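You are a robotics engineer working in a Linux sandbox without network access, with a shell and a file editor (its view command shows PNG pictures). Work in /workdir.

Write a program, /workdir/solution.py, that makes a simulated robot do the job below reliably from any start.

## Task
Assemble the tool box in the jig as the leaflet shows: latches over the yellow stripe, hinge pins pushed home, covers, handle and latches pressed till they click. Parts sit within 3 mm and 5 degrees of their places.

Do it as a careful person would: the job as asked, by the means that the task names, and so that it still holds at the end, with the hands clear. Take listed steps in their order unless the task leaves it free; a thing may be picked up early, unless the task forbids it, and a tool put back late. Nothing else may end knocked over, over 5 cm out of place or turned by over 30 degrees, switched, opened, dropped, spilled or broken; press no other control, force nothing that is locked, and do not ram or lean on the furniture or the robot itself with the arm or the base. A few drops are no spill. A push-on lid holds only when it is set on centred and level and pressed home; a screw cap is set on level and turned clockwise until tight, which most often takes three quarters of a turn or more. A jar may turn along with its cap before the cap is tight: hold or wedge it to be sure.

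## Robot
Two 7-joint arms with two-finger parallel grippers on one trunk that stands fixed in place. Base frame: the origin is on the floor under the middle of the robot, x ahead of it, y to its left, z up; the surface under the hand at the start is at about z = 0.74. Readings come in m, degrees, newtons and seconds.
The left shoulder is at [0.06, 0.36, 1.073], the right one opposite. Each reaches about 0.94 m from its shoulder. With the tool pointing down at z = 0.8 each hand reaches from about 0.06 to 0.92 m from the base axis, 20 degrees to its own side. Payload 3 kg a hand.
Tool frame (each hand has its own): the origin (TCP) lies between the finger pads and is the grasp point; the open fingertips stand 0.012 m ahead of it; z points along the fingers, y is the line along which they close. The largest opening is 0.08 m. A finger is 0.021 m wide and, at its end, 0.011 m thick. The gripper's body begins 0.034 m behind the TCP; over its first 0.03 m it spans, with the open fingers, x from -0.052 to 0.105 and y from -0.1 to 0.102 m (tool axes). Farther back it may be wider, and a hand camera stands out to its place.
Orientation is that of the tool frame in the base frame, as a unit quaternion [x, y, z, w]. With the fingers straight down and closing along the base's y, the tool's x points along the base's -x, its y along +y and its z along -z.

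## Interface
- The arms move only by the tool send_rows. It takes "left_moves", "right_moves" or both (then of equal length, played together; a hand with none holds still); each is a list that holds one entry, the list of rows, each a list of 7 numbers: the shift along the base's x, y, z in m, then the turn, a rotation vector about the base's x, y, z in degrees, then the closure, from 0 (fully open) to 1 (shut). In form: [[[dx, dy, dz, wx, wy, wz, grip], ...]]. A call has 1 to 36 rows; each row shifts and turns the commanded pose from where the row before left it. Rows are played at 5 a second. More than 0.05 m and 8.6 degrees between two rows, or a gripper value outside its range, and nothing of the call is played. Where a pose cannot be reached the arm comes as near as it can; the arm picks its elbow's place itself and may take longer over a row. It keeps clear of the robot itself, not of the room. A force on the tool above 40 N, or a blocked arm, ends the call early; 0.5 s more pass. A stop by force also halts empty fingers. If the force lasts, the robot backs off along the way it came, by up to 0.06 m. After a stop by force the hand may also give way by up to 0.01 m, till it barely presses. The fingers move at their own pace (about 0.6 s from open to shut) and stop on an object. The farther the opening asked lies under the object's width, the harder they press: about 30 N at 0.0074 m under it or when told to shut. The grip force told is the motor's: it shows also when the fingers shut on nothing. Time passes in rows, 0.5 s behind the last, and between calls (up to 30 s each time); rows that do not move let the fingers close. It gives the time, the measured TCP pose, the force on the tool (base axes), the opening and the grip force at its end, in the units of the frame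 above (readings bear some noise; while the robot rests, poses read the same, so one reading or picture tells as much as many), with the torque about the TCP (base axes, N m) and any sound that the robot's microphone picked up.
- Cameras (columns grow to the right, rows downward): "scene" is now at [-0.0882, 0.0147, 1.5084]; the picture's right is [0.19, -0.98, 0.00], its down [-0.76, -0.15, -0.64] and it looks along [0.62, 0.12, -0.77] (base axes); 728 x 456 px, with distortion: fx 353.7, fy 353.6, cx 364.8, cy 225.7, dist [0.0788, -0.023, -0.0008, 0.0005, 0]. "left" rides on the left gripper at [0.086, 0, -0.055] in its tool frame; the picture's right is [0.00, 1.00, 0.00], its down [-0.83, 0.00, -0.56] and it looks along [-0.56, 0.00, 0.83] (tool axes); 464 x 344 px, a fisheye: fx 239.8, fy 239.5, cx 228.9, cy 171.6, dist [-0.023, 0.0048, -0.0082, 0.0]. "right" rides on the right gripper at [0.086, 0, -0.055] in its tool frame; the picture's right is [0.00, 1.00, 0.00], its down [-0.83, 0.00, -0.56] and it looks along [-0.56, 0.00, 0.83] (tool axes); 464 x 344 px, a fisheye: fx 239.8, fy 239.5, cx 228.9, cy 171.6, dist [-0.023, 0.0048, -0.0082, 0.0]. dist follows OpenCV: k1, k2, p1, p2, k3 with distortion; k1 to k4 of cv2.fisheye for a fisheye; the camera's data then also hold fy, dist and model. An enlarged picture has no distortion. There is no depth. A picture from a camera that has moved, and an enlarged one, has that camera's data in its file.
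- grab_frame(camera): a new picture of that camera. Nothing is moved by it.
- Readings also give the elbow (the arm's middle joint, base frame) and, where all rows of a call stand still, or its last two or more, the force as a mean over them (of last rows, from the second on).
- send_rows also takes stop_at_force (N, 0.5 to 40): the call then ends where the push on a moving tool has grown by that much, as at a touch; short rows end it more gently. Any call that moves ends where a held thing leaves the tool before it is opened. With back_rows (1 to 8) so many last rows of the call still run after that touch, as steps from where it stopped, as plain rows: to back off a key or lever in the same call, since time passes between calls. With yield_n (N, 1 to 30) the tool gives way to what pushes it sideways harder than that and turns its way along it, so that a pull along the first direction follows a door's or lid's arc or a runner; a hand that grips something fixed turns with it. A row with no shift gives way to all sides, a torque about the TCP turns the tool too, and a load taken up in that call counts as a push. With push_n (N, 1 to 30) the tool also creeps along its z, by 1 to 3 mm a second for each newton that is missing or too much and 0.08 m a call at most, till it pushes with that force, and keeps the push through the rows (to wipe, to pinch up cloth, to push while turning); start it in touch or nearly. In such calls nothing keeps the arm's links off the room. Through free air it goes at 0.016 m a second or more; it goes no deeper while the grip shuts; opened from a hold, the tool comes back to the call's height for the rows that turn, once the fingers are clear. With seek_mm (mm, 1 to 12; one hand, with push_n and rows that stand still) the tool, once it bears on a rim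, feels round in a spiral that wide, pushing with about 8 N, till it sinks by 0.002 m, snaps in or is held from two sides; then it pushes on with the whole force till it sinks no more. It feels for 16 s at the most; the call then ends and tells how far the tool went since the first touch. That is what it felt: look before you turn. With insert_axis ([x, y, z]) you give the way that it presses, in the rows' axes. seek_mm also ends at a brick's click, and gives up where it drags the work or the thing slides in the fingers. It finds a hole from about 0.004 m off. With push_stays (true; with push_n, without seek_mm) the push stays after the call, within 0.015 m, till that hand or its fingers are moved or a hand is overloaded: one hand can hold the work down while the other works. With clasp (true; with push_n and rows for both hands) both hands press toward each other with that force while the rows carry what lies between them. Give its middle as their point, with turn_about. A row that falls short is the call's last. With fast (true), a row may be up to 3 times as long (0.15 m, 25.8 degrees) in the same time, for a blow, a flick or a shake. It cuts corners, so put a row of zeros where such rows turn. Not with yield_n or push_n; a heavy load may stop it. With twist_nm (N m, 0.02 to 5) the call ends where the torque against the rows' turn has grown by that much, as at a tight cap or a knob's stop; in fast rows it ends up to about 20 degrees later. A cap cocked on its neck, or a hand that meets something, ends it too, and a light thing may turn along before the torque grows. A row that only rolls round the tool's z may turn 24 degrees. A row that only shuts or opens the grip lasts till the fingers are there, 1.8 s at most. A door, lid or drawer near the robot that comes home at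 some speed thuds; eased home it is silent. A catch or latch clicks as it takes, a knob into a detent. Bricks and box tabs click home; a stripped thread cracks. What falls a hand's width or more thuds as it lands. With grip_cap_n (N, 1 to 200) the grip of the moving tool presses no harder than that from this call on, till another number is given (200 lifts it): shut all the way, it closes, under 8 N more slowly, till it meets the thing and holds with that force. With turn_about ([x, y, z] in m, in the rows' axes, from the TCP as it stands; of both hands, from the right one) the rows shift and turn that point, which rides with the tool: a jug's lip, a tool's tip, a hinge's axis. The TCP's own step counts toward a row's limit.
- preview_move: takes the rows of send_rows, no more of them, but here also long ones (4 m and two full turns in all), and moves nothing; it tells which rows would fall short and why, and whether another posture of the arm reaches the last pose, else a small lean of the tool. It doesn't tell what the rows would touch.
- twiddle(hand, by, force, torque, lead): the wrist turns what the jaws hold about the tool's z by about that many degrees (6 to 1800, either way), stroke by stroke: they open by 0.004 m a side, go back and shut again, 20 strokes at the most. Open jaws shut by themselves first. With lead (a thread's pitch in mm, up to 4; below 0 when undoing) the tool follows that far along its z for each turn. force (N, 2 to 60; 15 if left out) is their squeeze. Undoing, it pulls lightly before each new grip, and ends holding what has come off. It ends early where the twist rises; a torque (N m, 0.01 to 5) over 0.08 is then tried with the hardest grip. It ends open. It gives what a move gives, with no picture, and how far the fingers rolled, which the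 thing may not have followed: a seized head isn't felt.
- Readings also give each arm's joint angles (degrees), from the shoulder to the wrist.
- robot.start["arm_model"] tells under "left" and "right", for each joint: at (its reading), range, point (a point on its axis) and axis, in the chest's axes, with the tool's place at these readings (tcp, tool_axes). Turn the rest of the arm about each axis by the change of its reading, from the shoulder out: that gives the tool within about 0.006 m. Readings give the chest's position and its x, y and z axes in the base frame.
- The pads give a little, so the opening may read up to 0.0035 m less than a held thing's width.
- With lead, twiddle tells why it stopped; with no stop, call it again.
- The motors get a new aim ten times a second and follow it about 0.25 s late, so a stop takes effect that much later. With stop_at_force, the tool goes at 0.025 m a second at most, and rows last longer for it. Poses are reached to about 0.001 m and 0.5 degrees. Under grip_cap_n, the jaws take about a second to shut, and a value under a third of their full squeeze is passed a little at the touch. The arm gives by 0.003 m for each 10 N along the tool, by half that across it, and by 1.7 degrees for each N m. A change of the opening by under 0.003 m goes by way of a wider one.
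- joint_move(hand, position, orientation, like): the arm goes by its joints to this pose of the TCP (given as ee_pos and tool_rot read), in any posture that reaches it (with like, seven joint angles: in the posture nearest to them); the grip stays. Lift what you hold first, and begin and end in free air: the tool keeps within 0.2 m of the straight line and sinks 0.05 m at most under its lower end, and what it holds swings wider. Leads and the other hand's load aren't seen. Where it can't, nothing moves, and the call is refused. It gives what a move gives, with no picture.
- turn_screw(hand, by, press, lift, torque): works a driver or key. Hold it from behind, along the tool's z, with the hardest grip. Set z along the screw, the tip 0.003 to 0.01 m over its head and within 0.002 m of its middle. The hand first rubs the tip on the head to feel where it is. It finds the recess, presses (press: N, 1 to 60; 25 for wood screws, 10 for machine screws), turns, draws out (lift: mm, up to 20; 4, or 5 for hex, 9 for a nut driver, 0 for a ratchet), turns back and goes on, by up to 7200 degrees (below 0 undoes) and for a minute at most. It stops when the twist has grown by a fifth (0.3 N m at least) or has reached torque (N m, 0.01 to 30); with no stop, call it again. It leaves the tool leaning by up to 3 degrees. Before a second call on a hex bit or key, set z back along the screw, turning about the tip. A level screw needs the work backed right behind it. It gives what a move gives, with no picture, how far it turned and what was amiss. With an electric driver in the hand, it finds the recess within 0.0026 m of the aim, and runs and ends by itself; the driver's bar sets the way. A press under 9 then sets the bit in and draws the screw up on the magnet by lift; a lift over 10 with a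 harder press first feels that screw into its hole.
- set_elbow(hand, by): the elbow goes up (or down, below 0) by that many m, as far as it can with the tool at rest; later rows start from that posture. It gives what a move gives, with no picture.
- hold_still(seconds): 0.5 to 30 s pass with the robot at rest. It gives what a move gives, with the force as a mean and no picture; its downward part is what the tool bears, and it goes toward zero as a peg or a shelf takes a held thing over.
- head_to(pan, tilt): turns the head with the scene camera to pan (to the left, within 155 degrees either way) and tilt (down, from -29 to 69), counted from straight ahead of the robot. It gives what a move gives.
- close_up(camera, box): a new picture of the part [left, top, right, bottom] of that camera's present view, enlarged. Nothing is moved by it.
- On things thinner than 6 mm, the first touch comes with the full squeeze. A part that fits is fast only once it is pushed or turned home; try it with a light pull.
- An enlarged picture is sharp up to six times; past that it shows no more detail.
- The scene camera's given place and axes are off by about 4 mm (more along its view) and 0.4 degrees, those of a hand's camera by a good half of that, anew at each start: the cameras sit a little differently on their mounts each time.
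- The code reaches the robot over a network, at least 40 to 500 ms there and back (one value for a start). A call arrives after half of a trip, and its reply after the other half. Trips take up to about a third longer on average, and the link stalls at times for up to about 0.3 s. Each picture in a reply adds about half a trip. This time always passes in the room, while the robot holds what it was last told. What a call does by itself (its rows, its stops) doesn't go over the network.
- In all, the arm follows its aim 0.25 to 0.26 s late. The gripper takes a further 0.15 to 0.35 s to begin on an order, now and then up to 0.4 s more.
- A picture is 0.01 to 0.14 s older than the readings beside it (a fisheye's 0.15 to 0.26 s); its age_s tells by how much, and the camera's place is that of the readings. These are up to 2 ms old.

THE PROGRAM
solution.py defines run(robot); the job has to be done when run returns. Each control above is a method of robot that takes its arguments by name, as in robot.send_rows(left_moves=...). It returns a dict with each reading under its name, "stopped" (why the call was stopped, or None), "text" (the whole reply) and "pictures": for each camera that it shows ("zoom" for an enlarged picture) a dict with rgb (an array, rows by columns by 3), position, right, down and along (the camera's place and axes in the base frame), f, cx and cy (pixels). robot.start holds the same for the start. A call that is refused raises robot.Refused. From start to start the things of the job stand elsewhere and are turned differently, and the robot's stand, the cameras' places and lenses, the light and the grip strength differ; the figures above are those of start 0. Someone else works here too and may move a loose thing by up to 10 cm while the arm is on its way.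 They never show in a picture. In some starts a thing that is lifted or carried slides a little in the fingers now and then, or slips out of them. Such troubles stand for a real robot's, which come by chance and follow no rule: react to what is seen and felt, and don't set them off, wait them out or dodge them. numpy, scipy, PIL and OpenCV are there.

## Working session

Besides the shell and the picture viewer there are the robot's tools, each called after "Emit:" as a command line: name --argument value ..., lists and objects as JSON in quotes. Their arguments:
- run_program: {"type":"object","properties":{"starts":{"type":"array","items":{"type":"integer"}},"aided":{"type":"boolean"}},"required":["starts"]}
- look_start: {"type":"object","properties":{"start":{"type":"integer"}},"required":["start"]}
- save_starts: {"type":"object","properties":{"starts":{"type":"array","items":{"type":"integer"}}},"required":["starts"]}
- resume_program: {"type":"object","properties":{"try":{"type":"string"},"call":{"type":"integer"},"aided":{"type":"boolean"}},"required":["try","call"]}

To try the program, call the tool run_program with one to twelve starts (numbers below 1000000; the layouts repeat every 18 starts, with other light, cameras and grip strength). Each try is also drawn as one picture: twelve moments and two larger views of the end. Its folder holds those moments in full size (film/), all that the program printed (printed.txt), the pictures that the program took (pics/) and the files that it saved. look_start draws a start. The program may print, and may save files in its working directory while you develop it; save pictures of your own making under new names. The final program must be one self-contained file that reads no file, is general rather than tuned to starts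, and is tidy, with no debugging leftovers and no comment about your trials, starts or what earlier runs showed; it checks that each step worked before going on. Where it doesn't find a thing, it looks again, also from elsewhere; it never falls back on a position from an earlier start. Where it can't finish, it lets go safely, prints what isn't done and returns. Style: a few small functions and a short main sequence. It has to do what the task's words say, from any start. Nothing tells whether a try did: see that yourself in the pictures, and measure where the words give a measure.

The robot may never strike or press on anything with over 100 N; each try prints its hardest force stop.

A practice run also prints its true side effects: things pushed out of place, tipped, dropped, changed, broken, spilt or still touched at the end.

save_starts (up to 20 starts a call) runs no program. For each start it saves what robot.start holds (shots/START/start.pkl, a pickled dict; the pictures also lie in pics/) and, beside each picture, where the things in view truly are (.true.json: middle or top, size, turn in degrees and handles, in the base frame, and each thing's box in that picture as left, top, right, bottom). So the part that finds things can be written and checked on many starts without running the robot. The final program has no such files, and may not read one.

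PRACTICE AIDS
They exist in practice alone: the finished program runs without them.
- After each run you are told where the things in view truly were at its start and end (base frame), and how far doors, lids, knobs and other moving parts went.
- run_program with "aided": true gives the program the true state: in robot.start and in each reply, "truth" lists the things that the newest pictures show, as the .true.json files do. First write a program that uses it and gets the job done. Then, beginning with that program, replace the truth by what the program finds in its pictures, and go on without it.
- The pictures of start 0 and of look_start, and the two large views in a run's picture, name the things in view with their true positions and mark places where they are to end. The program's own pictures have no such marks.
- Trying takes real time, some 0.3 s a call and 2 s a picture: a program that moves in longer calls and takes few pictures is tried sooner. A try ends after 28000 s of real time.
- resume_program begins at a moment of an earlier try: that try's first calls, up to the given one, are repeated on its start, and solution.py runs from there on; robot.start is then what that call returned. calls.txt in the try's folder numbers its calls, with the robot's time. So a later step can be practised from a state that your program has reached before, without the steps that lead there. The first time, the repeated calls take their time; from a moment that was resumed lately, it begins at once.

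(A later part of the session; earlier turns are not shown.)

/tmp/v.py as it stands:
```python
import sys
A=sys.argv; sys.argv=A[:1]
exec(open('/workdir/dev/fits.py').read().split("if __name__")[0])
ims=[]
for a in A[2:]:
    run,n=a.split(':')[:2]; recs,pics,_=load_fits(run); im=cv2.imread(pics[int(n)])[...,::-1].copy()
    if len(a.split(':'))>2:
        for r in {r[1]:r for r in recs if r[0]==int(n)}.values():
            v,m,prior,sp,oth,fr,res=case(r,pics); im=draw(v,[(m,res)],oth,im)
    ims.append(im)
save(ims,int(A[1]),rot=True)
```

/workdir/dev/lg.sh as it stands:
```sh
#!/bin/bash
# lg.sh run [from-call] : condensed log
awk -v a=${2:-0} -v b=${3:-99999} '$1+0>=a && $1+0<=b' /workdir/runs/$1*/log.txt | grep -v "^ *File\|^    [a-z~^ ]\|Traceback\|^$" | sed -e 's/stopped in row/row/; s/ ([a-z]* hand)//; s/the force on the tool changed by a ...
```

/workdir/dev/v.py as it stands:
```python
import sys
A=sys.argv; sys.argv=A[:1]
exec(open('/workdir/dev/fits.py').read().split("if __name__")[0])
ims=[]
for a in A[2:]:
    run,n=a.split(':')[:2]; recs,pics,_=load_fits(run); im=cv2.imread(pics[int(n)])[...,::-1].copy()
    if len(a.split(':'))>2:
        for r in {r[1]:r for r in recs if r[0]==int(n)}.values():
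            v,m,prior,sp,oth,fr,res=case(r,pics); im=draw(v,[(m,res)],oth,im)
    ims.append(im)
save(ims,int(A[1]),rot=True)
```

```bash
cd /workdir; cat runs/026_start14/log.txt | cut -c1-160
```

```text
112    0.0 way [1.  0.2 0. ] [ 815.  -166.8  771.8]
113  235.6 pull True [0.6, 0.3, -0.2, -0.1, 0.2, 0.28] [-20.3  -3.2   6.6] [-0.01, -0.1, 0.08] 10.9
114  239.1 pull True [1.2, 0.3, 0.1, -0.11, 0.34, 0.46] [-21.9  -5.7   6.5] [0.03, -0.06, 0.16] 10.9
115  242.4 pull True [1.9, 0.6, 0.2, -0.13, 0.5, 0.48] [-26.2  -5.6   4.7] [0.03, -0.09, 0.17] 11.0
116  245.7 pull True [2.4, 0.7, 0.3, -0.11, 0.34, 0.46] [-22.6  -5.3   1.8] [0.0, -0.12, 0.15] 11.0
117  249.0 pull True [3.0, 0.8, 0.4, -0.13, 0.5, 0.48] [-23.3  -7.1   3. ] [0.0, -0.16, 0.15] 11.0
118  252.3 pull True [3.6, 1.0, 0.5, -0.13, 0.5, 0.48] [-24.6  -5.5   1.8] [0.03, -0.11, 0.17] 11.0
119  255.7 pull True [4.2, 1.3, 0.6, -0.13, 0.5, 0.48] [-24.8  -6.8   0.9] [-0.03, -0.17, 0.17] 11.0
120  259.0 pull True [4.9, 1.2, 0.9, -0.13, 0.5, 0.48] [-24.   -4.6   2.1] [0.03, -0.12, 0.13] 11.4
121  262.3 pull True [5.4, 1.6, 1.0, -0.13, 0.5, 0.48] [-25.6  -4.9   2.2] [0.02, -0.14, 0.12] 11.4
122  265.6 pull True [5.9, 1.6, 1.1, -0.11, 0.34, 0.46] [-24.2  -4.3   0. ] [-0.06, -0.17, 0.15] 11.4
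124  269.1    ! right stopped in row 12 (right hand): the force on the tool passed its limit at 40 N (the readings are from after the stop) [] at [ 825.5 -164.7
124  269.1 pull False [10.5, 2.1, 9.2, -0.23, -0.13, 0.15] [-0.9  0.1  1.3] [-0.07, 0.02, 0.01] 0.1
125  270.2    ! right stopped in row 1 (right hand): the force on the tool passed its limit at 40 N (the readings are from after the stop) ['heard: thud'] at [ 
125  270.2 pull False [7.1, 0.9, 9.6, -0.37, 0.42, 0.22] [-0.2  0.2  1.1] [0.0, -0.01, 0.01] 0.1
126  274.4 pull True [11.7, 2.2, 9.2, -0.37, 0.4, 0.38] [-0.6 -0.8  0.7] [-0.01, -0.02, 0.01] 0.1
127  278.1 pull True [17.2, 3.1, 9.1, -0.37, 0.4, 0.38] [0.1 0.4 0.6] [-0.02, -0.01, 0.02] 0.1
128  281.9 pull True [21.9, 4.9, 9.4, -0.37, 0.4, 0.38] [ 0.4  1.1 -1.2] [0.03, 0.0, 0.04] 0.1
129  283.4    ! right  ['right hand out of reach, approached as far as the arm can: row 3 (row 3: the arm is stretched; short by 0.004 m and 0.0 degrees)'] at [
129  283.4 pull False [21.9, 4.9, 9.4, -0.37, 0.4, 0.38] [-0.3 -0.3  0.2] [0.03, 0.0, 0.0] 0.1
130  284.5    ! right  ['right hand out of reach, approached as far as the arm can: row 2 (row 2: the arm is stretched; short by 0.004 m and 0.0 degrees)'] at [
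130  284.5 pull False [22.4, 4.4, 10.3, -0.37, 0.42, 0.22] [ 0.6 -0.1  0.4] [0.01, -0.02, -0.01] 0.1
131  285.6    ! right  ['right hand out of reach, approached as far as the arm can: row 2 (row 2: the arm is stretched; short by 0.004 m and 0.0 degrees)'] at [
131  285.6 pull False [22.4, 4.4, 10.1, -0.37, 0.4, 0.38] [-1.2 -0.4  0. ] [0.0, 0.0, 0.01] 0.1
132  286.9    ! right  ['right hand out of reach, approached as far as the arm can: row 3 (row 3: the arm is stretched; short by 0.004 m and 0.0 degrees)'] at [
132  286.9 pull False [23.1, 4.6, 10.8, -0.28, 0.35, 0.21] [0.5 0.1 0.5] [0.0, -0.01, 0.0] 0.1
133  288.0    ! right  ['right hand out of reach, approached as far as the arm can: row 2 (row 2: the arm is stretched; short by 0.004 m and 0.0 degrees)'] at [
133  288.0 pull False [23.4, 4.4, 11.0, -0.35, 0.26, 0.2] [-0.4  0.6  0.8] [-0.03, -0.04, 0.01] 0.1
135  289.7    ! right  ['right hand out of reach, approached as far as the arm can: row 2 (row 2: the arm is stretched; short by 0.004 m and 0.0 degrees)'] at [
135  289.7 pull False [23.3, 4.5, 10.9, -0.35, 0.24, 0.36] [ 0.  -0.6  0.6] [0.0, 0.04, 0.02] 0.1
136  291.0    ! right  ['right hand out of reach, approached as far as the arm can: row 2 (row 2: the arm is stretched; short by 0.004 m and 0.0 degrees)'] at [
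136  291.0 pull False [23.9, 5.2, 11.0, -0.83, 0.04, 0.26] [-0.8  0.5  0.4] [-0.03, 0.0, 0.01] 0.1
137  294.8 pull True [24.5, 5.4, 12.3, -0.71, -0.18, 0.15] [ 0.8  0.2 -0.3] [0.01, 0.03, -0.02] 0.1
138  295.8    ! right  ['right hand out of reach, approached as far as the arm can: row 1 (row 1: the arm is stretched; short by 0.003 m and 0.0 degrees)'] at [
138  295.8 pull False [24.5, 5.4, 12.3, -0.71, -0.18, 0.15] [ 0.   0.5 -0.5] [-0.01, -0.02, 0.05] 0.1
139  296.9    ! right  ['right hand out of reach, approached as far as the arm can: row 2 (row 2: the arm is stretched; short by 0.004 m and 0.0 degrees)'] at [
139  296.9 pull False [24.5, 5.4, 12.3, -0.71, -0.18, 0.15] [ 0.2 -0.4 -0.1] [0.02, 0.0, 0.02] 0.1
140  298.2    ! right  ['right hand out of reach, approached as far as the arm can: row 2 (row 2: the arm is stretched; short by 0.004 m and 0.0 degrees)'] at [
140  298.2 pull False [24.5, 5.4, 12.3, -0.71, -0.18, 0.15] [-0.3  0.7 -0.6] [-0.05, 0.02, -0.02] 0.1
141  299.3    ! right  ['right hand out of reach, approached as far as the arm can: row 2 (row 2: the arm is stretched; short by 0.004 m and 0.0 degrees)'] at [
141  299.3 pull False [24.5, 5.4, 12.3, -0.71, -0.18, 0.15] [0.2 0.5 0.3] [-0.01, -0.01, -0.03] 0.1
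142  300.6    ! right  ['right hand out of reach, approached as far as the arm can: row 2 (row 2: the arm is stretched; short by 0.004 m and 0.0 degrees)'] at [
142  300.6 pull False [24.5, 5.5, 12.3, -0.71, -0.18, 0.15] [-0.1 -0.2 -0.1] [0.03, -0.01, 0.01] 0.1
143  301.8    ! right  ['right hand out of reach, approached as far as the arm can: row 2 (row 2: the arm is stretched; short by 0.004 m and 0.0 degrees)'] at [
143  301.8 pull False [24.0, 5.6, 12.7, -0.68, -0.51, 0.18] [ 0.1 -1.  -1.1] [-0.01, -0.02, 0.03] 0.1
144  305.6 pull True [25.8, 5.2, 12.6, -0.77, -0.44, 0.19] [-0.4  0.  -0.1] [-0.01, 0.0, -0.01] 0.1
146  306.8    ! right  ['right hand out of reach, approached as far as the arm can: row 1 (row 1: the arm is stretched; short by 0.004 m and 0.0 degrees)'] at [
146  306.8 pull False [25.8, 5.2, 12.6, -0.77, -0.44, 0.19] [0.4 0.  0. ] [0.04, 0.02, 0.02] 0.1
147  308.0    ! right  ['right hand out of reach, approached as far as the arm can: row 2 (row 2: the arm is stretched; short by 0.004 m and 0.0 degrees)'] at [
147  308.0 pull False [25.7, 5.3, 12.7, -0.77, -0.44, 0.19] [0.  0.4 0. ] [-0.01, 0.02, 0.0] 0.1
148  311.8 pull True [26.2, 5.0, 13.0, -0.75, -0.6, 0.17] [0.9 0.5 0. ] [0.0, 0.02, 0.03] 0.1
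149  312.7    ! right  ['right hand out of reach, approached as far as the arm can: row 1 (row 1: the arm is stretched; short by 0.004 m and 0.0 degrees)'] at [
149  312.7 pull False [26.2, 5.0, 13.0, -0.75, -0.6, 0.17] [ 0.5  0.  -0.7] [-0.01, 0.02, 0.0] 0.1
150  313.9    ! right  ['right hand out of reach, approached as far as the arm can: row 2 (row 2: the arm is stretched; short by 0.004 m and 0.0 degrees)'] at [
150  313.9 pull False [26.2, 5.0, 13.0, -0.75, -0.6, 0.17] [-0.1 -0.3  0. ] [-0.01, -0.01, -0.03] 0.1
151  315.0    ! right  ['right hand out of reach, approached as far as the arm can: row 2 (row 2: the arm is stretched; short by 0.003 m and 0.0 degrees)'] at [
151  315.0 pull False [26.2, 5.1, 13.1, -0.75, -0.6, 0.17] [ 0.2  0.6 -0.1] [-0.01, 0.01, 0.0] 0.1
152  316.1    ! right  ['right hand out of reach, approached as far as the arm can: row 2 (row 2: the arm is stretched; short by 0.004 m and 0.0 degrees)'] at [
152  316.1 pull False [26.4, 4.8, 13.4, -0.75, -0.6, 0.17] [-0.6 -0.1 -0.7] [0.01, -0.02, 0.01] 0.1
153  317.2    ! right  ['right hand out of reach, approached as far as the arm can: row 2 (row 2: the arm is stretched; short by 0.004 m and 0.0 degrees)'] at [
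153  317.2 pull False [26.5, 5.0, 13.7, -0.75, -0.6, 0.17] [-0.6 -0.7 -0.1] [-0.02, 0.0, -0.02] 0.1
154  318.4    ! right  ['right hand out of reach, approached as far as the arm can: row 2 (row 2: the arm is stretched; short by 0.004 m and 0.0 degrees)'] at [
154  318.4 pull False [26.4, 4.9, 14.1, -1.25, -0.5, 0.2] [ 0.   0.1 -0.4] [0.0, 0.01, 0.01] 0.1
155  319.5    ! right  ['right hand out of reach, approached as far as the arm can: row 2 (row 2: the arm is stretched; short by 0.004 m and 0.0 degrees)'] at [
155  319.5 pull False [26.4, 4.8, 14.1, -1.25, -0.5, 0.2] [-0.2 -0.1  0. ] [0.04, 0.0, -0.04] 0.1
157  321.1    ! right  ['right hand out of reach, approached as far as the arm can: row 2 (row 2: the arm is stretched; short by 0.003 m and 0.0 degrees)'] at [
157  321.1 pull False [26.5, 4.9, 14.0, -1.25, -0.5, 0.2] [-0.1 -0.1 -0.6] [0.0, 0.01, -0.02] 0.1
158  322.4    ! right  ['right hand out of reach, approached as far as the arm can: row 3 (row 3: the arm is stretched; short by 0.004 m and 0.0 degrees)'] at [
158  322.4 pull False [27.4, 4.6, 14.2, -1.21, -0.99, 0.21] [-0.8 -0.7  0.1] [0.0, 0.0, -0.01] 0.1
159  323.7    ! right  ['right hand out of reach, approached as far as the arm can: row 2 (row 2: the arm is stretched; short by 0.003 m and 0.0 degrees)'] at [
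159  323.7 pull False [28.2, 4.5, 14.1, -1.19, -1.14, 0.19] [0.2 0.4 0.2] [0.01, 0.01, -0.03] 0.1
160  324.9    ! right  ['right hand out of reach, approached as far as the arm can: row 2 (row 2: the arm is stretched; short by 0.004 m and 0.0 degrees)'] at [
160  324.9 pull False [28.2, 4.5, 14.1, -1.19, -1.14, 0.19] [-0.1  0.1 -0.2] [0.01, 0.0, -0.02] 0.1
161  326.0    ! right  ['right hand out of reach, approached as far as the arm can: row 2 (row 2: the arm is stretched; short by 0.004 m and 0.0 degrees)'] at [
161  326.0 pull False [28.1, 4.4, 15.1, -1.27, -1.06, 0.13] [0.2 0.8 0.3] [0.01, -0.01, 0.0] 0.1
162  327.1    ! right  ['right hand out of reach, approached as far as the arm can: row 2 (row 2: the arm is stretched; short by 0.004 m and 0.0 degrees)'] at [
162  327.1 pull False [28.1, 4.4, 15.2, -1.27, -1.06, 0.13] [ 0.6 -1.4  0. ] [0.03, 0.0, 0.0] 0.1
163  328.3    ! right  ['right hand out of reach, approached as far as the arm can: row 2 (row 2: the arm is stretched; short by 0.004 m and 0.0 degrees)'] at [
163  328.3 pull False [28.1, 4.4, 15.1, -1.27, -1.06, 0.13] [-0.4 -0.9  0. ] [0.02, 0.02, 0.03] 0.1
164  329.6    ! right  ['right hand out of reach, approached as far as the arm can: row 3 (row 3: the arm is stretched; short by 0.004 m and 0.0 degrees)'] at [
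164  329.6 pull False [28.9, 4.7, 15.8, -1.25, -1.22, 0.11] [-0.2 -0.5  0. ] [0.0, -0.02, 0.01] 0.1
165  330.9    ! right  ['right hand out of reach, approached as far as the arm can: row 2 (row 2: the arm is stretched; short by 0.004 m and 0.0 degrees)'] at [
165  330.9 pull False [28.9, 4.6, 15.8, -1.25, -1.22, 0.11] [ 0.1 -0.3  0.7] [0.01, 0.04, -0.01] 0.1
166  332.0    ! right  ['right hand out of reach, approached as far as the arm can: row 2 (row 2: the arm is stretched; short by 0.004 m and 0.0 degrees)'] at [
166  332.0 pull False [28.9, 4.6, 15.8, -1.25, -1.22, 0.11] [ 0.5  0.1 -0.2] [0.01, 0.05, 0.02] 0.1
168  333.4    ! right  ['right hand out of reach, approached as far as the arm can: row 2 (row 2: the arm is stretched; short by 0.003 m and 0.0 degrees)'] at [
168  333.4 pull False [30.1, 4.0, 15.9, -1.21, -1.54, 0.06] [-0.2 -0.1  0.2] [-0.01, -0.04, -0.03] 0.1
169  334.8    ! right  ['right hand out of reach, approached as far as the arm can: row 2 (row 2: the arm is stretched; short by 0.004 m and 0.0 degrees)'] at [
169  334.8 pull False [30.2, 4.0, 16.0, -1.21, -1.54, 0.06] [0.4 0.2 0.6] [-0.01, 0.02, 0.01] 0.1
170  336.1    ! right  ['right hand out of reach, approached as far as the arm can: row 2 (row 2: the arm is stretched; short by 0.004 m and 0.0 degrees)'] at [
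170  336.1 pull False [30.1, 4.0, 16.0, -1.21, -1.54, 0.06] [-0.9  0.5 -0.5] [0.02, 0.04, 0.0] 0.1
171  337.4    ! right  ['right hand out of reach, approached as far as the arm can: row 2 (row 2: the arm is stretched; short by 0.004 m and 0.0 degrees)'] at [
171  337.4 pull False [30.1, 4.0, 16.0, -1.21, -1.54, 0.06] [-0.3  0.5  0.4] [0.01, -0.01, 0.03] 0.1
172  338.8    ! right  ['right hand out of reach, approached as far as the arm can: row 2 (row 2: the arm is stretched; short by 0.004 m and 0.0 degrees)'] at [
172  338.8 pull False [30.1, 4.0, 16.0, -1.21, -1.54, 0.06] [ 0.2 -0.5 -0.8] [-0.02, 0.01, 0.0] 0.1
173  339.9    ! right  ['right hand out of reach, approached as far as the arm can: row 2 (row 2: the arm is stretched; short by 0.004 m and 0.0 degrees)'] at [
173  339.9 pull False [30.0, 4.0, 16.0, -1.13, -1.6, -0.03] [0.4 0.6 0.1] [0.01, -0.03, -0.02] 0.1
174  343.8 pull True [30.7, 3.9, 16.2, -1.11, -1.77, 0.03] [-0.1  0.1  0.5] [0.01, 0.0, -0.03] 0.1
175  345.1    ! right  ['right hand out of reach, approached as far as the arm can: row 2 (row 2: the arm is stretched; short by 0.005 m and 0.0 degrees)'] at [
175  345.1 pull False [30.7, 3.9, 16.2, -1.11, -1.77, 0.03] [ 0.9  0.6 -0.2] [0.0, -0.02, 0.02] 0.1
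176  346.4    ! right  ['right hand out of reach, approached as far as the arm can: row 2 (row 2: the arm is stretched; short by 0.004 m and 0.0 degrees)'] at [
176  346.4 pull False [30.7, 3.9, 16.2, -1.11, -1.77, 0.03] [-0.2  0.1  0.6] [0.0, -0.02, -0.02] 0.1
177  347.7    ! right  ['right hand out of reach, approached as far as the arm can: row 2 (row 2: the arm is stretched; short by 0.004 m and 0.0 degrees)'] at [
177  347.7 pull False [31.1, 3.7, 17.4, -1.67, -1.91, -0.06] [ 0.  -0.8 -0.5] [0.01, -0.03, 0.02] 0.1
179  349.3    ! right  ['right hand out of reach, approached as far as the arm can: row 2 (row 2: the arm is stretched; short by 0.004 m and 0.0 degrees)'] at [
179  349.3 pull False [30.9, 3.7, 16.9, -1.67, -1.91, -0.06] [-0.3  0.2 -0.7] [-0.02, 0.01, -0.01] 0.1
180  350.6    ! right  ['right hand out of reach, approached as far as the arm can: row 2 (row 2: the arm is stretched; short by 0.004 m and 0.0 degrees)'] at [
180  350.6 pull False [30.9, 3.7, 16.9, -1.67, -1.91, -0.06] [0.4 0.5 0.8] [-0.01, 0.03, 0.0] 0.1
181  351.7    ! right  ['right hand out of reach, approached as far as the arm can: row 2 (row 2: the arm is stretched; short by 0.003 m and 0.0 degrees)'] at [
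181  351.7 pull False [31.3, 3.5, 16.6, -1.67, -1.91, -0.06] [-0.1  0.  -0.4] [-0.02, 0.03, 0.02] 0.1
182  353.1    ! right  ['right hand out of reach, approached as far as the arm can: row 2 (row 2: the arm is stretched; short by 0.003 m and 0.0 degrees)'] at [
182  353.1 pull False [32.1, 4.5, 17.7, -1.56, -2.14, -0.09] [-0.6  0.5  0.2] [0.02, -0.01, -0.03] 0.1
183  354.2    ! right  ['right hand out of reach, approached as far as the arm can: row 2 (row 2: the arm is stretched; short by 0.004 m and 0.0 degrees)'] at [
183  354.2 pull False [32.0, 4.4, 17.8, -1.63, -2.23, -0.1] [0.4 0.5 0.8] [0.02, 0.0, 0.03] 0.1
184  358.1 pull True [32.9, 4.0, 17.9, -1.54, -2.3, -0.11] [ 0.1 -0.3  0.5] [0.0, 0.01, -0.01] 0.1
185  359.4    ! right  ['right hand out of reach, approached as far as the arm can: row 3 (row 3: the arm is stretched; short by 0.004 m and 0.0 degrees)'] at [
185  359.4 pull False [33.3, 4.3, 18.6, -1.54, -2.41, -0.54] [-0.2  0.5 -0.6] [0.01, -0.02, -0.05] 0.1
186  360.5    ! right  ['right hand out of reach, approached as far as the arm can: row 2 (row 2: the arm is stretched; short by 0.003 m and 0.0 degrees)'] at [
186  360.5 pull False [33.9, 4.5, 19.0, -1.45, -2.48, -0.55] [-0.1  0.1 -0.5] [0.01, 0.01, 0.0] 0.1
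187  361.6    ! right  ['right hand out of reach, approached as far as the arm can: row 2 (row 2: the arm is stretched; short by 0.004 m and 0.0 degrees)'] at [
187  361.6 pull False [33.7, 4.5, 19.0, -1.45, -2.48, -0.55] [ 0.6 -0.1 -0.2] [-0.05, 0.01, -0.02] 0.1
188  362.8    ! right  ['right hand out of reach, approached as far as the arm can: row 2 (row 2: the arm is stretched; short by 0.003 m and 0.0 degrees)'] at [
188  362.8 pull False [34.3, 4.1, 19.1, -1.52, -2.57, -0.56] [-0.5  0.2  0.1] [-0.02, -0.04, -0.02] 0.1
190  365.6 lift True [34.5, 4.2, 38.6, -1.52, -2.57, -0.56] [ 0.1 -0.1  0.1] [0.02, 0.0, 0.0] 0.1
```

```bash
cd /workdir; W=210 bash dev/lg.sh 023_start10 295 700 | grep -v "fit BODY\|fit LID\|fit yellow\|fit red" | head -150
```

```text
297 553.9 pick red@[540 179 769] Hold(right c0.1 w2 at [540 179 793] spin 179 lean [0 -0] post [48 51 0 82 0 46 -131])
300 559.9 closed 1.7 of 2.5 F [-0.5 0.3 0.2]
301 561.2 insert Hold(right c0.0 w2 at [734 -188 810] spin 0 lean [0 0] post [14 45 0 91 0 43 14]) BODY@[769 -101 797] [87 -31 4 0 0 0]
308 576.5 let go [87.5 -31.2 4.4 -0.1 0.1 0.4] F [-1.8 -1.3 5.8]
312 581.1 off [-0.6 2.1 0.2]
312 581.1 === assemble lid [0 0 64.3] real 1030
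312 581.1 set_aside LATCH@[749 -264 753]
316 593.9 fit LATCH pic 316 d [-0.6 -5.9 0.1 -0 -0 4.7] q 0.55 0.32 mid [748.8 -270.3 752.6] yaw 88.2
316 593.9 fit LATCH pic 316 d [-0.6 -5.9 0 -0 -0 4.7] q 0.55 0.30 mid [748.8 -270.3 752.6] yaw 88.2
316 593.9 pick LATCH@[749 -270 753] Hold(right c6.4 w13 at [755 -274 765] spin -91 lean [17 1] post [4 51 0 87 24 43 77])
318 602.3 ! right row 9: TOUCH [] at [755.7 -275.1 772.7] F [0.2, -0.9, 0.9] w 24.8
318 602.3 TROUBLE the fingers met something beside the latch
327 610.8 search LATCH@[749 -270 753] 
327 610.8 study [729 -266.6 760] 148.30471250798547 300
339 629.0 study [740.7 -260.2 759.5] 61.609425015970956 208.30471250798547
351 646.4 examined latch [343, 347, 351] [740.7 -260.2 759.5] (array([748.4, -266 , 754.7]), [-0.42, 0.91, -0.02], -89) real 194
351 646.4 === assemble lid [0 0 64.3] real 1316
351 646.4 set_aside LATCH@[748 -266 755]
355 684.8 fit LATCH pic 355 d [-0.4 1 0.1 0 -0 -1.2] q 0.90 0.68 mid [747.9 -265 754.8] yaw -90.5
355 684.8 pick LATCH@[748 -265 755] Hold(right c6.9 w13 at [741 -269 764] spin 89 lean [25 -2] post [3 49 0 91 39 41 -115])
358 693.8 closed 11.0 of 12.7 F [0.3 0 2.1]
359 695.2 set_down Hold(right c4.0 w13 at [533 159 757] spin 89 lean [0 0] post [47 52 0 86 0 40 -42])
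363 701.0 fit LATCH pic 363 d [1.1 -0.5 -1.1 1 0.7 0.2] q 0.93 0.91 mid [540.1 159.2 779.1] yaw -90.2
364 704.4 ! right row 9: TOUCH [] at [532.3 160.7 756.7] F [0.3, -0.1, -0.4] w 11.0
364 704.4 let go [-259.5 -255.4 -11.9 90.3 -0.3 -0.1] F [0.3 -0.1 -0.4]
370 717.0 pick LID@[773 -420 756] Hold(right c0.2 w2 at [707 -419 766] spin 89 lean [-0 0] post [-5 43 0 101 0 34 -93])
373 724.7 closed 2.5 of 2.5 F [0.1 -0.3 -0.1]
374 726.1 insert Hold(right c0.0 w2 at [701 -101 842] spin 90 lean [0 0] post [21 41 0 92 0 45 -68]) BODY@[769 -101 797] [0 0 64 0 0 0]
382 738.2 let go [0.2 -0.1 64.5 0 0 -0] F [-0.2 -0.8 2.9]
386 743.1 off [0.1 0.1 -0.2]
386 743.1 === assemble pin [-125 74.2 80.8] real 1430
393 759.9 fit PIN pic 393 d [0.7 -0.3 0 0 0 -0.4] q 0.71 0.50 mid [576.8 -62.5 765.8] yaw -0.4
393 759.9 fit LATCH pic 393 d [0.4 -0.3 0 -0 -0 -0.2] q 0.89 0.60 mid [513.2 -57.3 746.8] yaw -36.6
393 759.9 fit PIN pic 393 d [-0.6 -0.1 0.1 -0 0 -0.3] q 0.77 0.36 mid [575.6 -18.2 765.9] yaw -0.4
393 759.9 pick PIN@[576 -18 766] Hold(left c5.3 w11 at [546 -18 767] spin -4 lean [19 -25] post [42 40 0 109 -54 38 84])
395 768.9 ! left row 8: TOUCH [] at [546.1 -22.9 781.5] F [0.2, 0.4, -0.5] w 23.1
395 768.9 TROUBLE the fingers met something beside the pin
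405 778.6 search PIN@[576 -18 766] 
405 778.6 study [572.8 -17 760] 143.2876822659183 300
417 796.9 study [555.6 -16.7 770.4] 51.57536453183663 203.2876822659183
429 814.2 examined pin [421, 425, 429] [555.6 -16.7 770.4] (array([575.2, -18 , 766.6]), [-0.02, 0.0, 1.0], 0) real 0
429 814.2 === assemble pin [-125 74.2 80.8] real 1519
433 824.0 fit PIN pic 433 d [-2.2 0.1 -0 0 -0 -0.3] q 0.86 0.78 mid [574.6 -62.3 765.8] yaw -0.8
433 824.0 fit LATCH pic 433 d [-1.7 0.2 -0 -0 -0 -0.3] q 0.85 0.62 mid [511.6 -57.1 746.8] yaw -36.9
433 824.0 fit PIN pic 433 d [-0 -0.3 -0 0 -0 -0.3] q 0.65 0.50 mid [575.1 -18.3 766.6] yaw 0.0
433 824.0 pick PIN@[575 -18 767] Hold(left c4.3 w11 at [545 -19 768] spin 175 lean [19 -23] post [42 40 0 109 -52 38 -97])
435 832.5 ! left row 7: TOUCH [] at [545.5 -23.9 781.8] F [0.5, 0.5, 1.1] w 23.1
435 832.5 TROUBLE the fingers met something beside the pin
447 844.7 search PIN@[575 -18 767] 
447 844.7 study [572.8 -17 760] 143.2876822659183 300
459 862.9 study [555.3 -17 768.5] 51.57536453183663 203.2876822659183
471 880.3 examined pin [463, 467, 471] [555.3 -17 768.5] (array([575.2, -18 , 766.4]), [-0.02, 0.01, 1.0], -1) real 0
471 880.3 === assemble pin [-125 74.2 80.8] real 1598
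475 903.2 fit PIN pic 475 d [1.9 -0.1 0 -0 0 0.4] q 0.71 0.50 mid [576.5 -62.5 765.8] yaw -0.4
475 903.2 fit LATCH pic 475 d [1.6 -0.3 0 -0 -0 0.2] q 0.89 0.67 mid [513.1 -57.4 746.9] yaw -36.7
475 903.2 fit PIN pic 475 d [-1 -0.5 0 -0 0 0.9] q 0.87 0.50 mid [574.1 -18.5 766.5] yaw 0.3
475 903.2 pick PIN@[574 -19 766] Hold(left c12.1 w11 at [544 -19 768] spin -4 lean [19 -23] post [42 40 0 108 -52 39 82])
477 922.0 ! left row 7: TOUCH [] at [545.1 -24.9 783.5] F [-0.3, -0.2, 0.2] w 22.6
477 922.0 TROUBLE the fingers met something beside the pin
487 931.4 search PIN@[574 -19 766] 
487 931.4 study [572.8 -17 760] 143.2876822659183 300
499 949.8 study [555.6 -16.7 770.4] 51.57536453183663 203.2876822659183
511 967.2 examined pin [503, 507, 511] [555.6 -16.7 770.4] (array([575.2, -18 , 766.8]), [-0.01, 0.01, 1.0], -1) real 0
511 967.2 === assemble pin [-125 74.2 80.8] real 1716
515 986.3 fit PIN pic 515 d [-1.9 -0.3 0 -0 0 0.1] q 0.76 0.50 mid [574.6 -62.8 765.8] yaw -0.3
515 986.3 fit LATCH pic 515 d [-1.6 0.1 -0 0 -0 0.2] q 0.80 0.51 mid [511.5 -57.4 746.9] yaw -36.5
515 986.3 fit PIN pic 515 d [0.1 -0.6 -0 -0 -0 0.8] q 0.65 0.56 mid [575.2 -18.7 766.8] yaw -0.3
515 986.3 pick PIN@[575 -19 767] Hold(left c11.5 w11 at [545 -19 768] spin 177 lean [10 -23] post [39 38 0 112 -56 27 -92])
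518 1004.8 closed 9.4 of 11 F [-0.3 -0.6 -0.1]
519 1007.5 insert Hold(left c10.0 w11 at [838 46 834] spin 85 lean [-24 -19] post [20 61 0 65 32 30 82]) BODY@[769 -101 797] [-125 74 81 0 0 0]
525 1019.1 fit PIN pic 525 d [-1.4 -0 1.8 0.1 -0.7 -0] q 0.84 0.71 mid [839.5 61.9 831] yaw -89.8
527 1023.1 ! left row 5: TOUCH [] at [838.9 80.1 835.2] F [0.4, 0.2, -0.6] w 9.3
529 1024.7 fit PIN pic 529 d [-1.6 -0 0.7 -0.4 -0.2 0.2] q 0.85 0.64 mid [839.3 61.8 832.3] yaw -90.0
529 1024.7 fit PIN pic 529 d [-1.8 -0 1.1 -0.4 0.7 0.2] q 0.87 0.70 mid [839.3 61.9 832.3] yaw -90.3
529 1024.7 fit PIN pic 529 d [-1.8 -0 1.9 -0.3 -3.8 0.4] q 0.89 0.59 mid [837.6 61.6 836.7] yaw -94.0
529 1024.7 fit PIN pic 529 d [1.6 0 -1.7 -0.2 1.3 0] q 0.87 0.50 mid [840.5 61.4 829.2] yaw -85.2
529 1024.7 fit PIN pic 529 d [-0.6 0.1 1.7 -0.3 -12.1 0.4] q 0.88 0.58 mid [836.2 61.2 840.5] yaw -96.4
529 1024.7 fit PIN pic 529 d [2.6 0 -2.8 -0.2 7.5 0] q 0.76 0.40 mid [841.4 62.7 826.5] yaw -81.9
531 1029.9 ! left row 5: TOUCH [] at [837 79.1 837.2] F [-1.0, 0.6, -0.9] w 9.3
533 1031.6 fit PIN pic 533 d [-0.2 -0 -0.1 0.1 0.2 -0] q 0.89 0.57 mid [837.8 62 834.6] yaw -89.7
533 1031.6 fit PIN pic 533 d [-0.1 -0 -0.2 0.1 -0.9 -0] q 0.89 0.43 mid [837.9 62 834.2] yaw -89.3
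533 1031.6 fit PIN pic 533 d [-0.4 -0 0.5 0 -3.8 0] q 0.80 0.57 mid [836.1 61.7 839.1] yaw -93.6
533 1031.6 fit PIN pic 533 d [2.4 0 -2.1 0.2 3.9 -0.1] q 0.82 0.42 mid [838.7 61.8 832.2] yaw -85.6
533 1031.6 fit PIN pic 533 d [-0.2 0 0.9 0.1 -9.9 -0.1] q 0.83 0.67 mid [834.7 62 843.1] yaw -96.8
533 1031.6 fit PIN pic 533 d [4.9 -0 -3.5 0.2 11.2 -0.1] q 0.87 0.10 mid [839.2 61.5 831.1] yaw -82.8
535 1037.6 let go [-132.5 73.8 85 20.1 -0.2 0.4] F [0.2 3.2 5.2]
537 1040.7 push_home PIN@[839 18 838] [839 25 833 -0 0 -90] 20
545 1051.0 fit PIN pic 545 d [-0 2 -0.3 0 -0 -0.3] q 0.12 0.00 mid [840.8 10.6 833.7] yaw -90.2
545 1051.0 study [838.8 10.5 833.3] 51.57536453183663 203.2876822659183
557 1067.0 fit PIN pic 549 d [-0.2 2.3 -0.2 -0 -0 -0.4] q 0.10 0.29 mid [841 10.7 833.9] yaw -90.3
557 1067.0 TROUBLE the pin does not sit in its place
569 1079.2 search PIN@[839 11 833] 
569 1079.2 study [866.9 77.7 760] 143.2876822659183 300
581 1098.5 study [872.4 77.7 749] 51.57536453183663 203.2876822659183
593 1116.1 examined pin [585, 589, 593] [872.4 77.7 749] (array([887.9, 92.1, 744.7]), [-0.13, -0.99, -0.03], 45) real 13
593 1116.1 === assemble pin [-125 74.2 80.8] real 1904
593 1116.1 in_the_way 
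593 1116.1 set_aside LATCH@[512 -57 747]
597 1149.3 fit PIN pic 597 d [0 -0 0 0 -0 0] q 0.00 0.00 mid [574.6 -62.8 765.8] yaw -0.3
597 1149.3 fit LATCH pic 597 d [1.5 -0.2 0.4 -0.2 0.1 0.2] q 0.95 0.93 mid [513 -57.5 747.2] yaw -36.2
597 1149.3 pick LATCH@[513 -58 747] Hold(left c4.2 w40 at [512 -58 754] spin -126 lean [-0 0] post [42 41 0 109 0 28 -83])
600 1158.8 closed 39.2 of 40 F [0.7 0.7 -0.7]
601 1160.1 set_down Hold(left c0.1 w40 at [719 208 753] spin -150 lean [0 0] post [12 48 0 94 0 36 -137])
605 1165.5 fit LATCH pic 605 d [0 0.1 -0.1 0.2 -0.6 -0] q 0.93 0.87 mid [718.7 209 776.7] yaw -59.7
606 1168.8 ! left row 9: TOUCH [] at [718.6 208.4 754.2] F [0.1, -0.1, 0.9] w 39.1
606 1168.8 let go [-293.8 -71.8 -11.4 87.7 23.3 23.4] F [0.1 -0.1 0.9]
610 1182.8 unlike left [49 26 0 118 76 -3 -24] [61 25 -15 124 53 0 0]
612 1184.3 fit PIN pic 612 d [0.9 0.9 0.1 0 0 0.3] q 0.77 0.21 mid [575.4 -61.9 765.9] yaw -0.0
612 1184.3 pick PIN@[575 -62 766] Hold(left c8.7 w11 at [545 -62 767] spin 4 lean [-19 -24] post [43 43 0 120 11 -14 35])
615 1195.7 closed 9.5 of 11 F [-0.1 0.7 1]
616 1198.5 insert Hold(left c8.8 w11 at [838 47 834] spin -94 lean [-24 -19] post [20 61 0 64 32 30 -97]) BODY@[769 -101 797] [-125 74 81 0 0 0]
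621 1206.8 fit PIN pic 621 d [-0.5 0.1 0.3 -0.2 1.4 -0.1] q 0.69 0.56 mid [839.4 61.7 833.3] yaw -89.2
624 1211.5 ! left row 5: TOUCH [] at [838.3 80.9 833.2] F [-0.5, 2.4, -0.8] w 9.5
626 1213.2 fit PIN pic 626 d [-0.5 -0 0.1 0.1 1.4 0] q 0.69 0.56 mid [838.2 59.8 832.5] yaw -89.7
626 1213.2 fit PIN pic 626 d [-0.5 -0 -0.1 0.1 2 0.1] q 0.69 0.33 mid [838.3 59.9 832.3] yaw -89.6
626 1213.2 fit PIN pic 626 d [-0.6 0 -2.1 -0 -0.3 -0] q 0.38 0.56 mid [840.1 62 827.5] yaw -85.0
626 1213.2 fit PIN pic 626 d [-1.1 -0.2 2.3 1.3 4.7 1.1] q 0.64 0.50 mid [835.7 58.6 836.6] yaw -95.0
626 1213.2 fit PIN pic 626 d [0.6 -0 -5.6 3.8 2.5 0.6] q 0.39 0.50 mid [840.4 68.8 820.9] yaw -81.7
626 1213.2 fit PIN pic 626 d [5.3 -0 1.8 -0.2 -2.3 0.4] q 0.38 0.42 mid [833.3 68.7 845.6] yaw -102.7
629 1218.4 ! left row 5: TOUCH [] at [837.6 80.7 833.7] F [-0.1, 0.8, -0.2] w 9.5
631 1220.1 fit PIN pic 631 d [-0.2 0 0.1 -0.1 0.9 -0] q 0.69 0.33 mid [838 61.8 832.6] yaw -89.7
631 1220.1 fit PIN pic 631 d [-0.2 0 -0.1 -0.2 1.5 -0.1] q 0.67 0.38 mid [838.1 61.9 832.5] yaw -89.5
631 1220.1 fit PIN pic 631 d [-2.6 0.1 -0.5 0.1 -3.8 0] q 0.67 0.56 mid [839.4 60.8 828.6] yaw -86.3
631 1220.1 fit PIN pic 631 d [1.5 0 0.7 0.6 5.3 0.5] q 0.70 0.40 mid [836.1 63.4 836.9] yaw -94.0
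631 1220.1 fit PIN pic 631 d [-2.5 -0.3 -3.8 3.2 -1.7 0.5] q 0.35 0.40 mid [839.7 65.9 822.3] yaw -82.8
631 1220.1 fit PIN pic 631 d [3.4 -0 2.9 -0 1.6 0.2] q 0.26 0.67 mid [833.8 67.3 843.8] yaw -100.7
633 1225.7 let go [-132.5 74 83 20.1 -0 0.2] F [0.9 3.4 2.2]
635 1228.4 push_home PIN@[839 18 836] [839 24 833 -0 0 -90] 20
645 1241.5 fit PIN pic 645 d [0.5 -2.2 2.2 0 0.3 0.2] q 0.22 0.21 mid [836.1 9.9 834.6] yaw -89.6
645 1241.5 study [838.9 10.5 833.3] 51.57536453183663 203.2876822659183
662 1269.0 fit PIN pic 654 d [-0.7 1.2 -0.7 -0 -0.5 -0.8] q 0.29 0.35 mid [840.3 11.2 833] yaw -90.9
662 1269.0 TROUBLE the pin does not sit in its place
672 1279.1 search PIN@[839 10 833] 
672 1279.1 study [838.8 62.2 760] 143.2876822659183 300
684 1297.2 study [836.7 60.8 757.1] 51.57536453183663 203.2876822659183
696 1314.6 examined pin [688, 692, 696] [836.7 60.8 757.1] (array([837.8, 80.7, 751.1]), [-0.28, -0.96, -0.07], 86) real 16
696 1314.6 === assemble pin [-125 74.2 80.8] real 2125
696 1314.6 in_the_way 
696 1314.6 TROUBLE the pin cannot be gripped
```

```bash
cd /workdir; python dev/v.py 3 023_start10:105 023_start10:109 023_start10:113
```

```text
(no output)
```

View /workdir/pics/m.png

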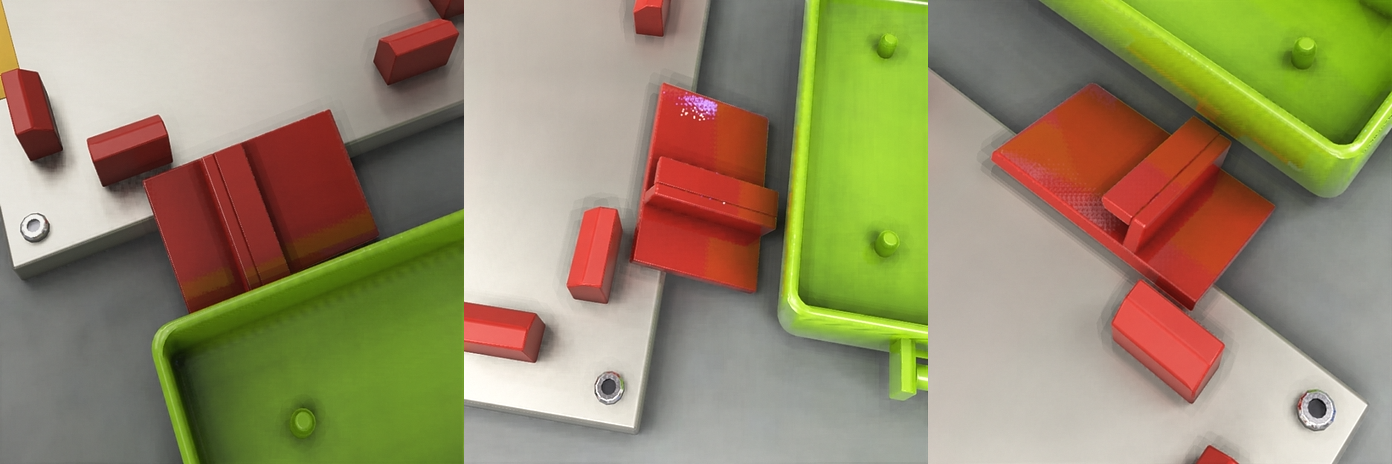

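```bash
cd /workdir; python dev/v.py 3 023_start10:393:d 023_start10:409 023_start10:525:d 023_start10:529 023_start10:533 023_start10:545; grep -E "^(39[2-6]|43[2-5]|51[6-9]|52[0-9]|53[0-9]|54[0-5]) " runs/023_start10/all.txt
```

```text
392 759.9 l 4  [547.4 -39.2 822.1] [0.5, -0.6, 0.2] 23.1 [ 45  35  -1 108 -47  42  78] 
394 766.6 l 4  [545.8 -33.1 804.1] [0.1, 0.4, 0.5] 23.1 [ 45  36  -1 109 -49  40  79] 
395 768.9 l 9 6 [546.1 -22.9 781.5] [0.2, 0.4, -0.5] 23.1 [ 45  38  -3 110 -51  37  81] STOP
396 770.3 l 3  [545.1 -30.7 799.9] [-0.3, -0.1, -0.2] 23.1 [ 45  36  -2 109 -49  39  80] 
432 824.0 l 4  [544.9 -29.1 822.3] [0.0, -1.3, -0.1] 23.1 [ 41  32   0 115 -47  30 -99] 
434 830.2 l 4  [544.8 -31.7 805.3] [0.2, -0.2, 0.2] 23.1 [  45   36   -1  109  -48   41 -101] 
435 832.5 l 8 6 [545.5 -23.9 781.8] [0.5, 0.5, 1.1] 23.1 [ 44  38  -2 109 -50  37 -99] STOP
516 1001.1 l 4  [546.  -26.4 806.3] [0.5, 0.1, 0.0] 22.8 [ 42  34  -2 114 -49  28 -99] 
517 1003.4 l 8 6 [545.1 -18.8 767.3] [-0.2, 0.4, -0.9] 22.8 [ 43  38  -4 113 -52  25 -94] 
518 1004.8 l 1  [545.  -18.6 768. ] [-0.3, -0.6, -0.1] 9.4 [ 43  38  -4 113 -52  25 -94] 
519 1007.5 l 10  [503.  -17.6 778.3] [0.5, 0.1, 1.1] 9.3 [ 46  33  -4 120 -55  25 -89] 
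520 1009.1 l 3  [501.9 -16.5 888.2] [0.0, -0.1, -0.8] 9.3 [  42   18    1  125  -45   34 -101] 
521 1012.5 l 0  [680.7   4.9 909.8] [-0.2, 0.1, -0.1] 9.3 [ 31  33  -1  98  -2  35 -10] 
522 1015.6 l 0  [838.1  95.2 888.9] [0.8, -0.2, 0.1] 9.3 [18 52 -1 73 34 33 77] 
523 1016.9 l 3  [839.2  96.5 857.3] [-0.3, -0.3, -0.4] 9.3 [17 55  0 72 35 31 76] 
524 1019.1 l 6 10 [838.5  91.4 833.6] [-0.9, -1.0, 0.5] 9.3 [18 58  0 70 35 29 75] 
526 1021.5 l 2  [837.6  85.7 834.9] [0.1, -0.1, -1.0] 9.3 [17 58  0 70 36 29 75] 
527 1023.1 l 10 10 [838.9  80.1 835.2] [0.4, 0.2, -0.6] 9.3 [18 59  0 69 36 30 76] STOP
528 1024.7 l 4 10 [838.   90.3 835.9] [-0.4, 0.2, 1.4] 9.3 [17 58  0 70 36 29 75] 
530 1028.2 l 2  [837.5  84.3 837.5] [1.5, 0.6, -0.1] 9.3 [18 58  0 70 36 29 75] 
531 1029.9 l 10 10 [837.   79.1 837.2] [-1.0, 0.6, -0.9] 9.3 [18 58  0 70 36 29 75] STOP
532 1031.6 l 4 10 [836.3  90.2 838. ] [0.3, 0.3, -0.5] 9.3 [17 57  1 71 36 29 74] 
534 1034.6 l 2  [837.   84.9 838. ] [-0.1, -0.4, -0.4] 9.3 [17 58  0 71 36 29 75] 
535 1037.6 l 11 10 [837.4  46.6 840.9] [0.2, 3.2, 5.2] 9.3 [21 60  0 66 35 29 79] 
536 1039.3 l 1  [837.1  46.4 841. ] [0.5, 0.0, -0.3] 17.6 [21 60  0 66 35 29 79] 
537 1040.7 l 3  [832.7  44.1 851.9] [0.6, 1.1, -0.6] 17.6 [21 58  0 68 35 30 80] 
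538 1041.8 l 1  [832.7  44.1 851.8] [0.2, 0.7, -0.3] 17.6 [21 58  0 68 35 30 80] 
539 1043.2 l 3  [837.2  65.  850.5] [-0.7, 0.3, -0.9] 0.0 [20 58 -1 68 34 30 79] 
540 1044.1 l 1  [837.2  64.9 850.4] [-1.5, -0.2, 0.1] 0.0 [20 58 -1 68 34 30 79] 
541 1045.6 l 3  [836.7  64.8 838.3] [-0.4, 0.1, -0.3] 0.0 [20 59  0 68 34 30 78] 
542 1048.1 l 9 20 [836.8  41.9 838.2] [-2.6, 7.2, 0.6] 0.0 [22 61 -1 64 33 31 81] 
543 1049.5 l 3  [836.2  56.8 838.5] [0.5, -0.3, -0.3] 0.0 [20 59  0 67 34 30 79] 
544 1051.0 l 4  [837.1  56.7 883.9] [-1.2, -0.5, -0.7] 0.0 [21 55 -2 69 33 33 81] 
```

View /workdir/pics/m.png

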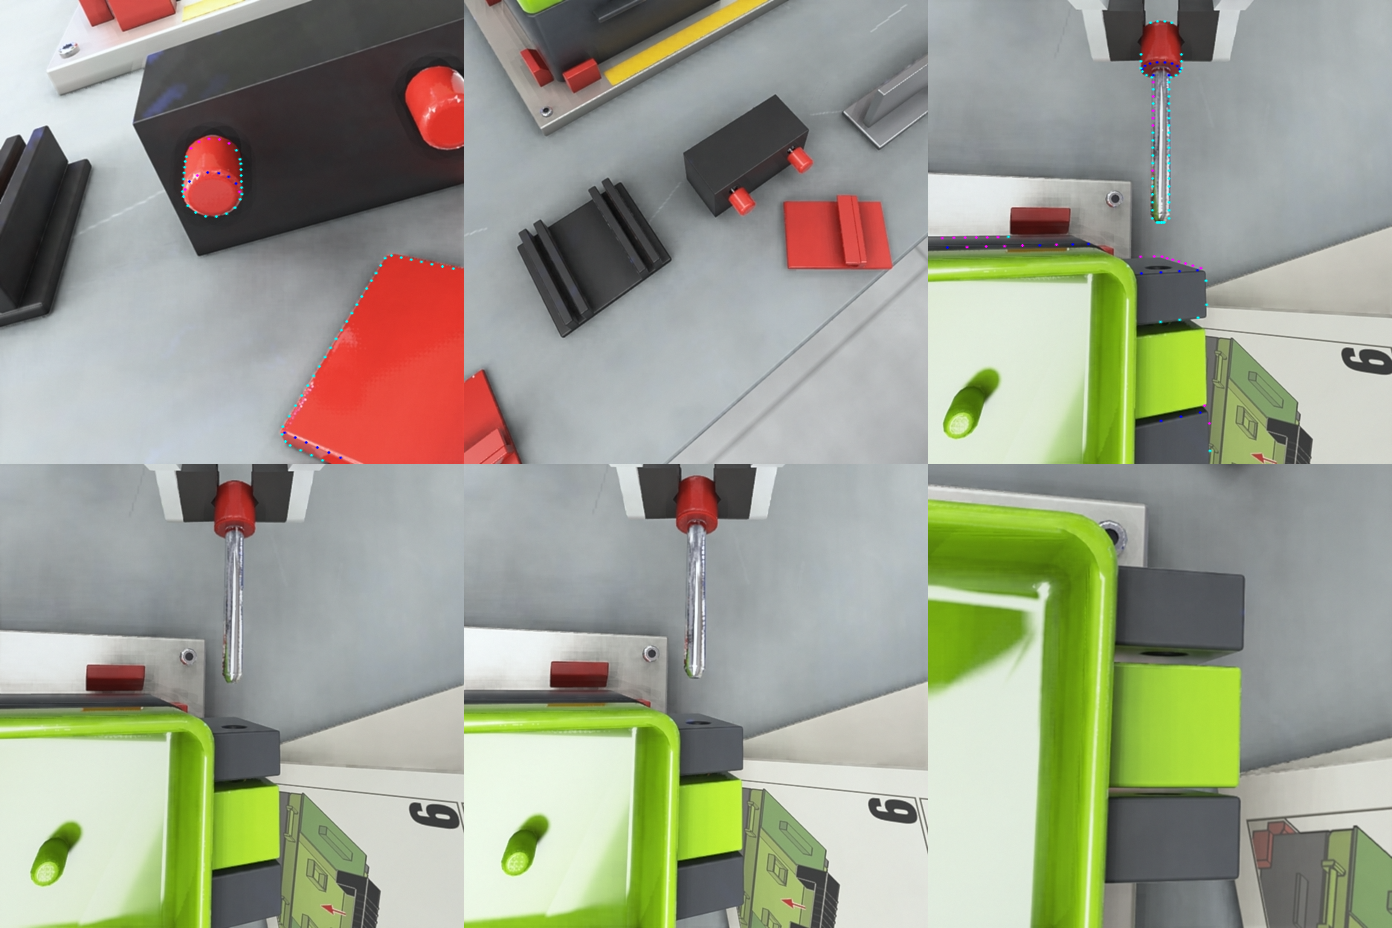

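```bash
cd /workdir; for r in runs/023_*; do echo $r; grep -A12 -E "pick PIN" $r/log.txt | grep -E "pick PIN|insert|TOUCH|TROUBLE|let go|fit PIN" | sed -e 's/stopped in row/row/; s/  */ /g; s/\. / /g; s/\.\]/]/g; s/post .*//; s/ (left hand)//; s/ (right hand)//; s/ q / q/' | grep -v "q0.00" | awk '!/fit PIN/ || !seen[$1]++' | cut -c1-130 | grep -v "766\.\|765\." ; done | head -150
```

```text
runs/023_start1
runs/023_start10
runs/023_start11
runs/023_start12
runs/023_start14
runs/023_start15
runs/023_start16
runs/023_start17
runs/023_start2
runs/023_start21
runs/023_start27
runs/023_start8
```

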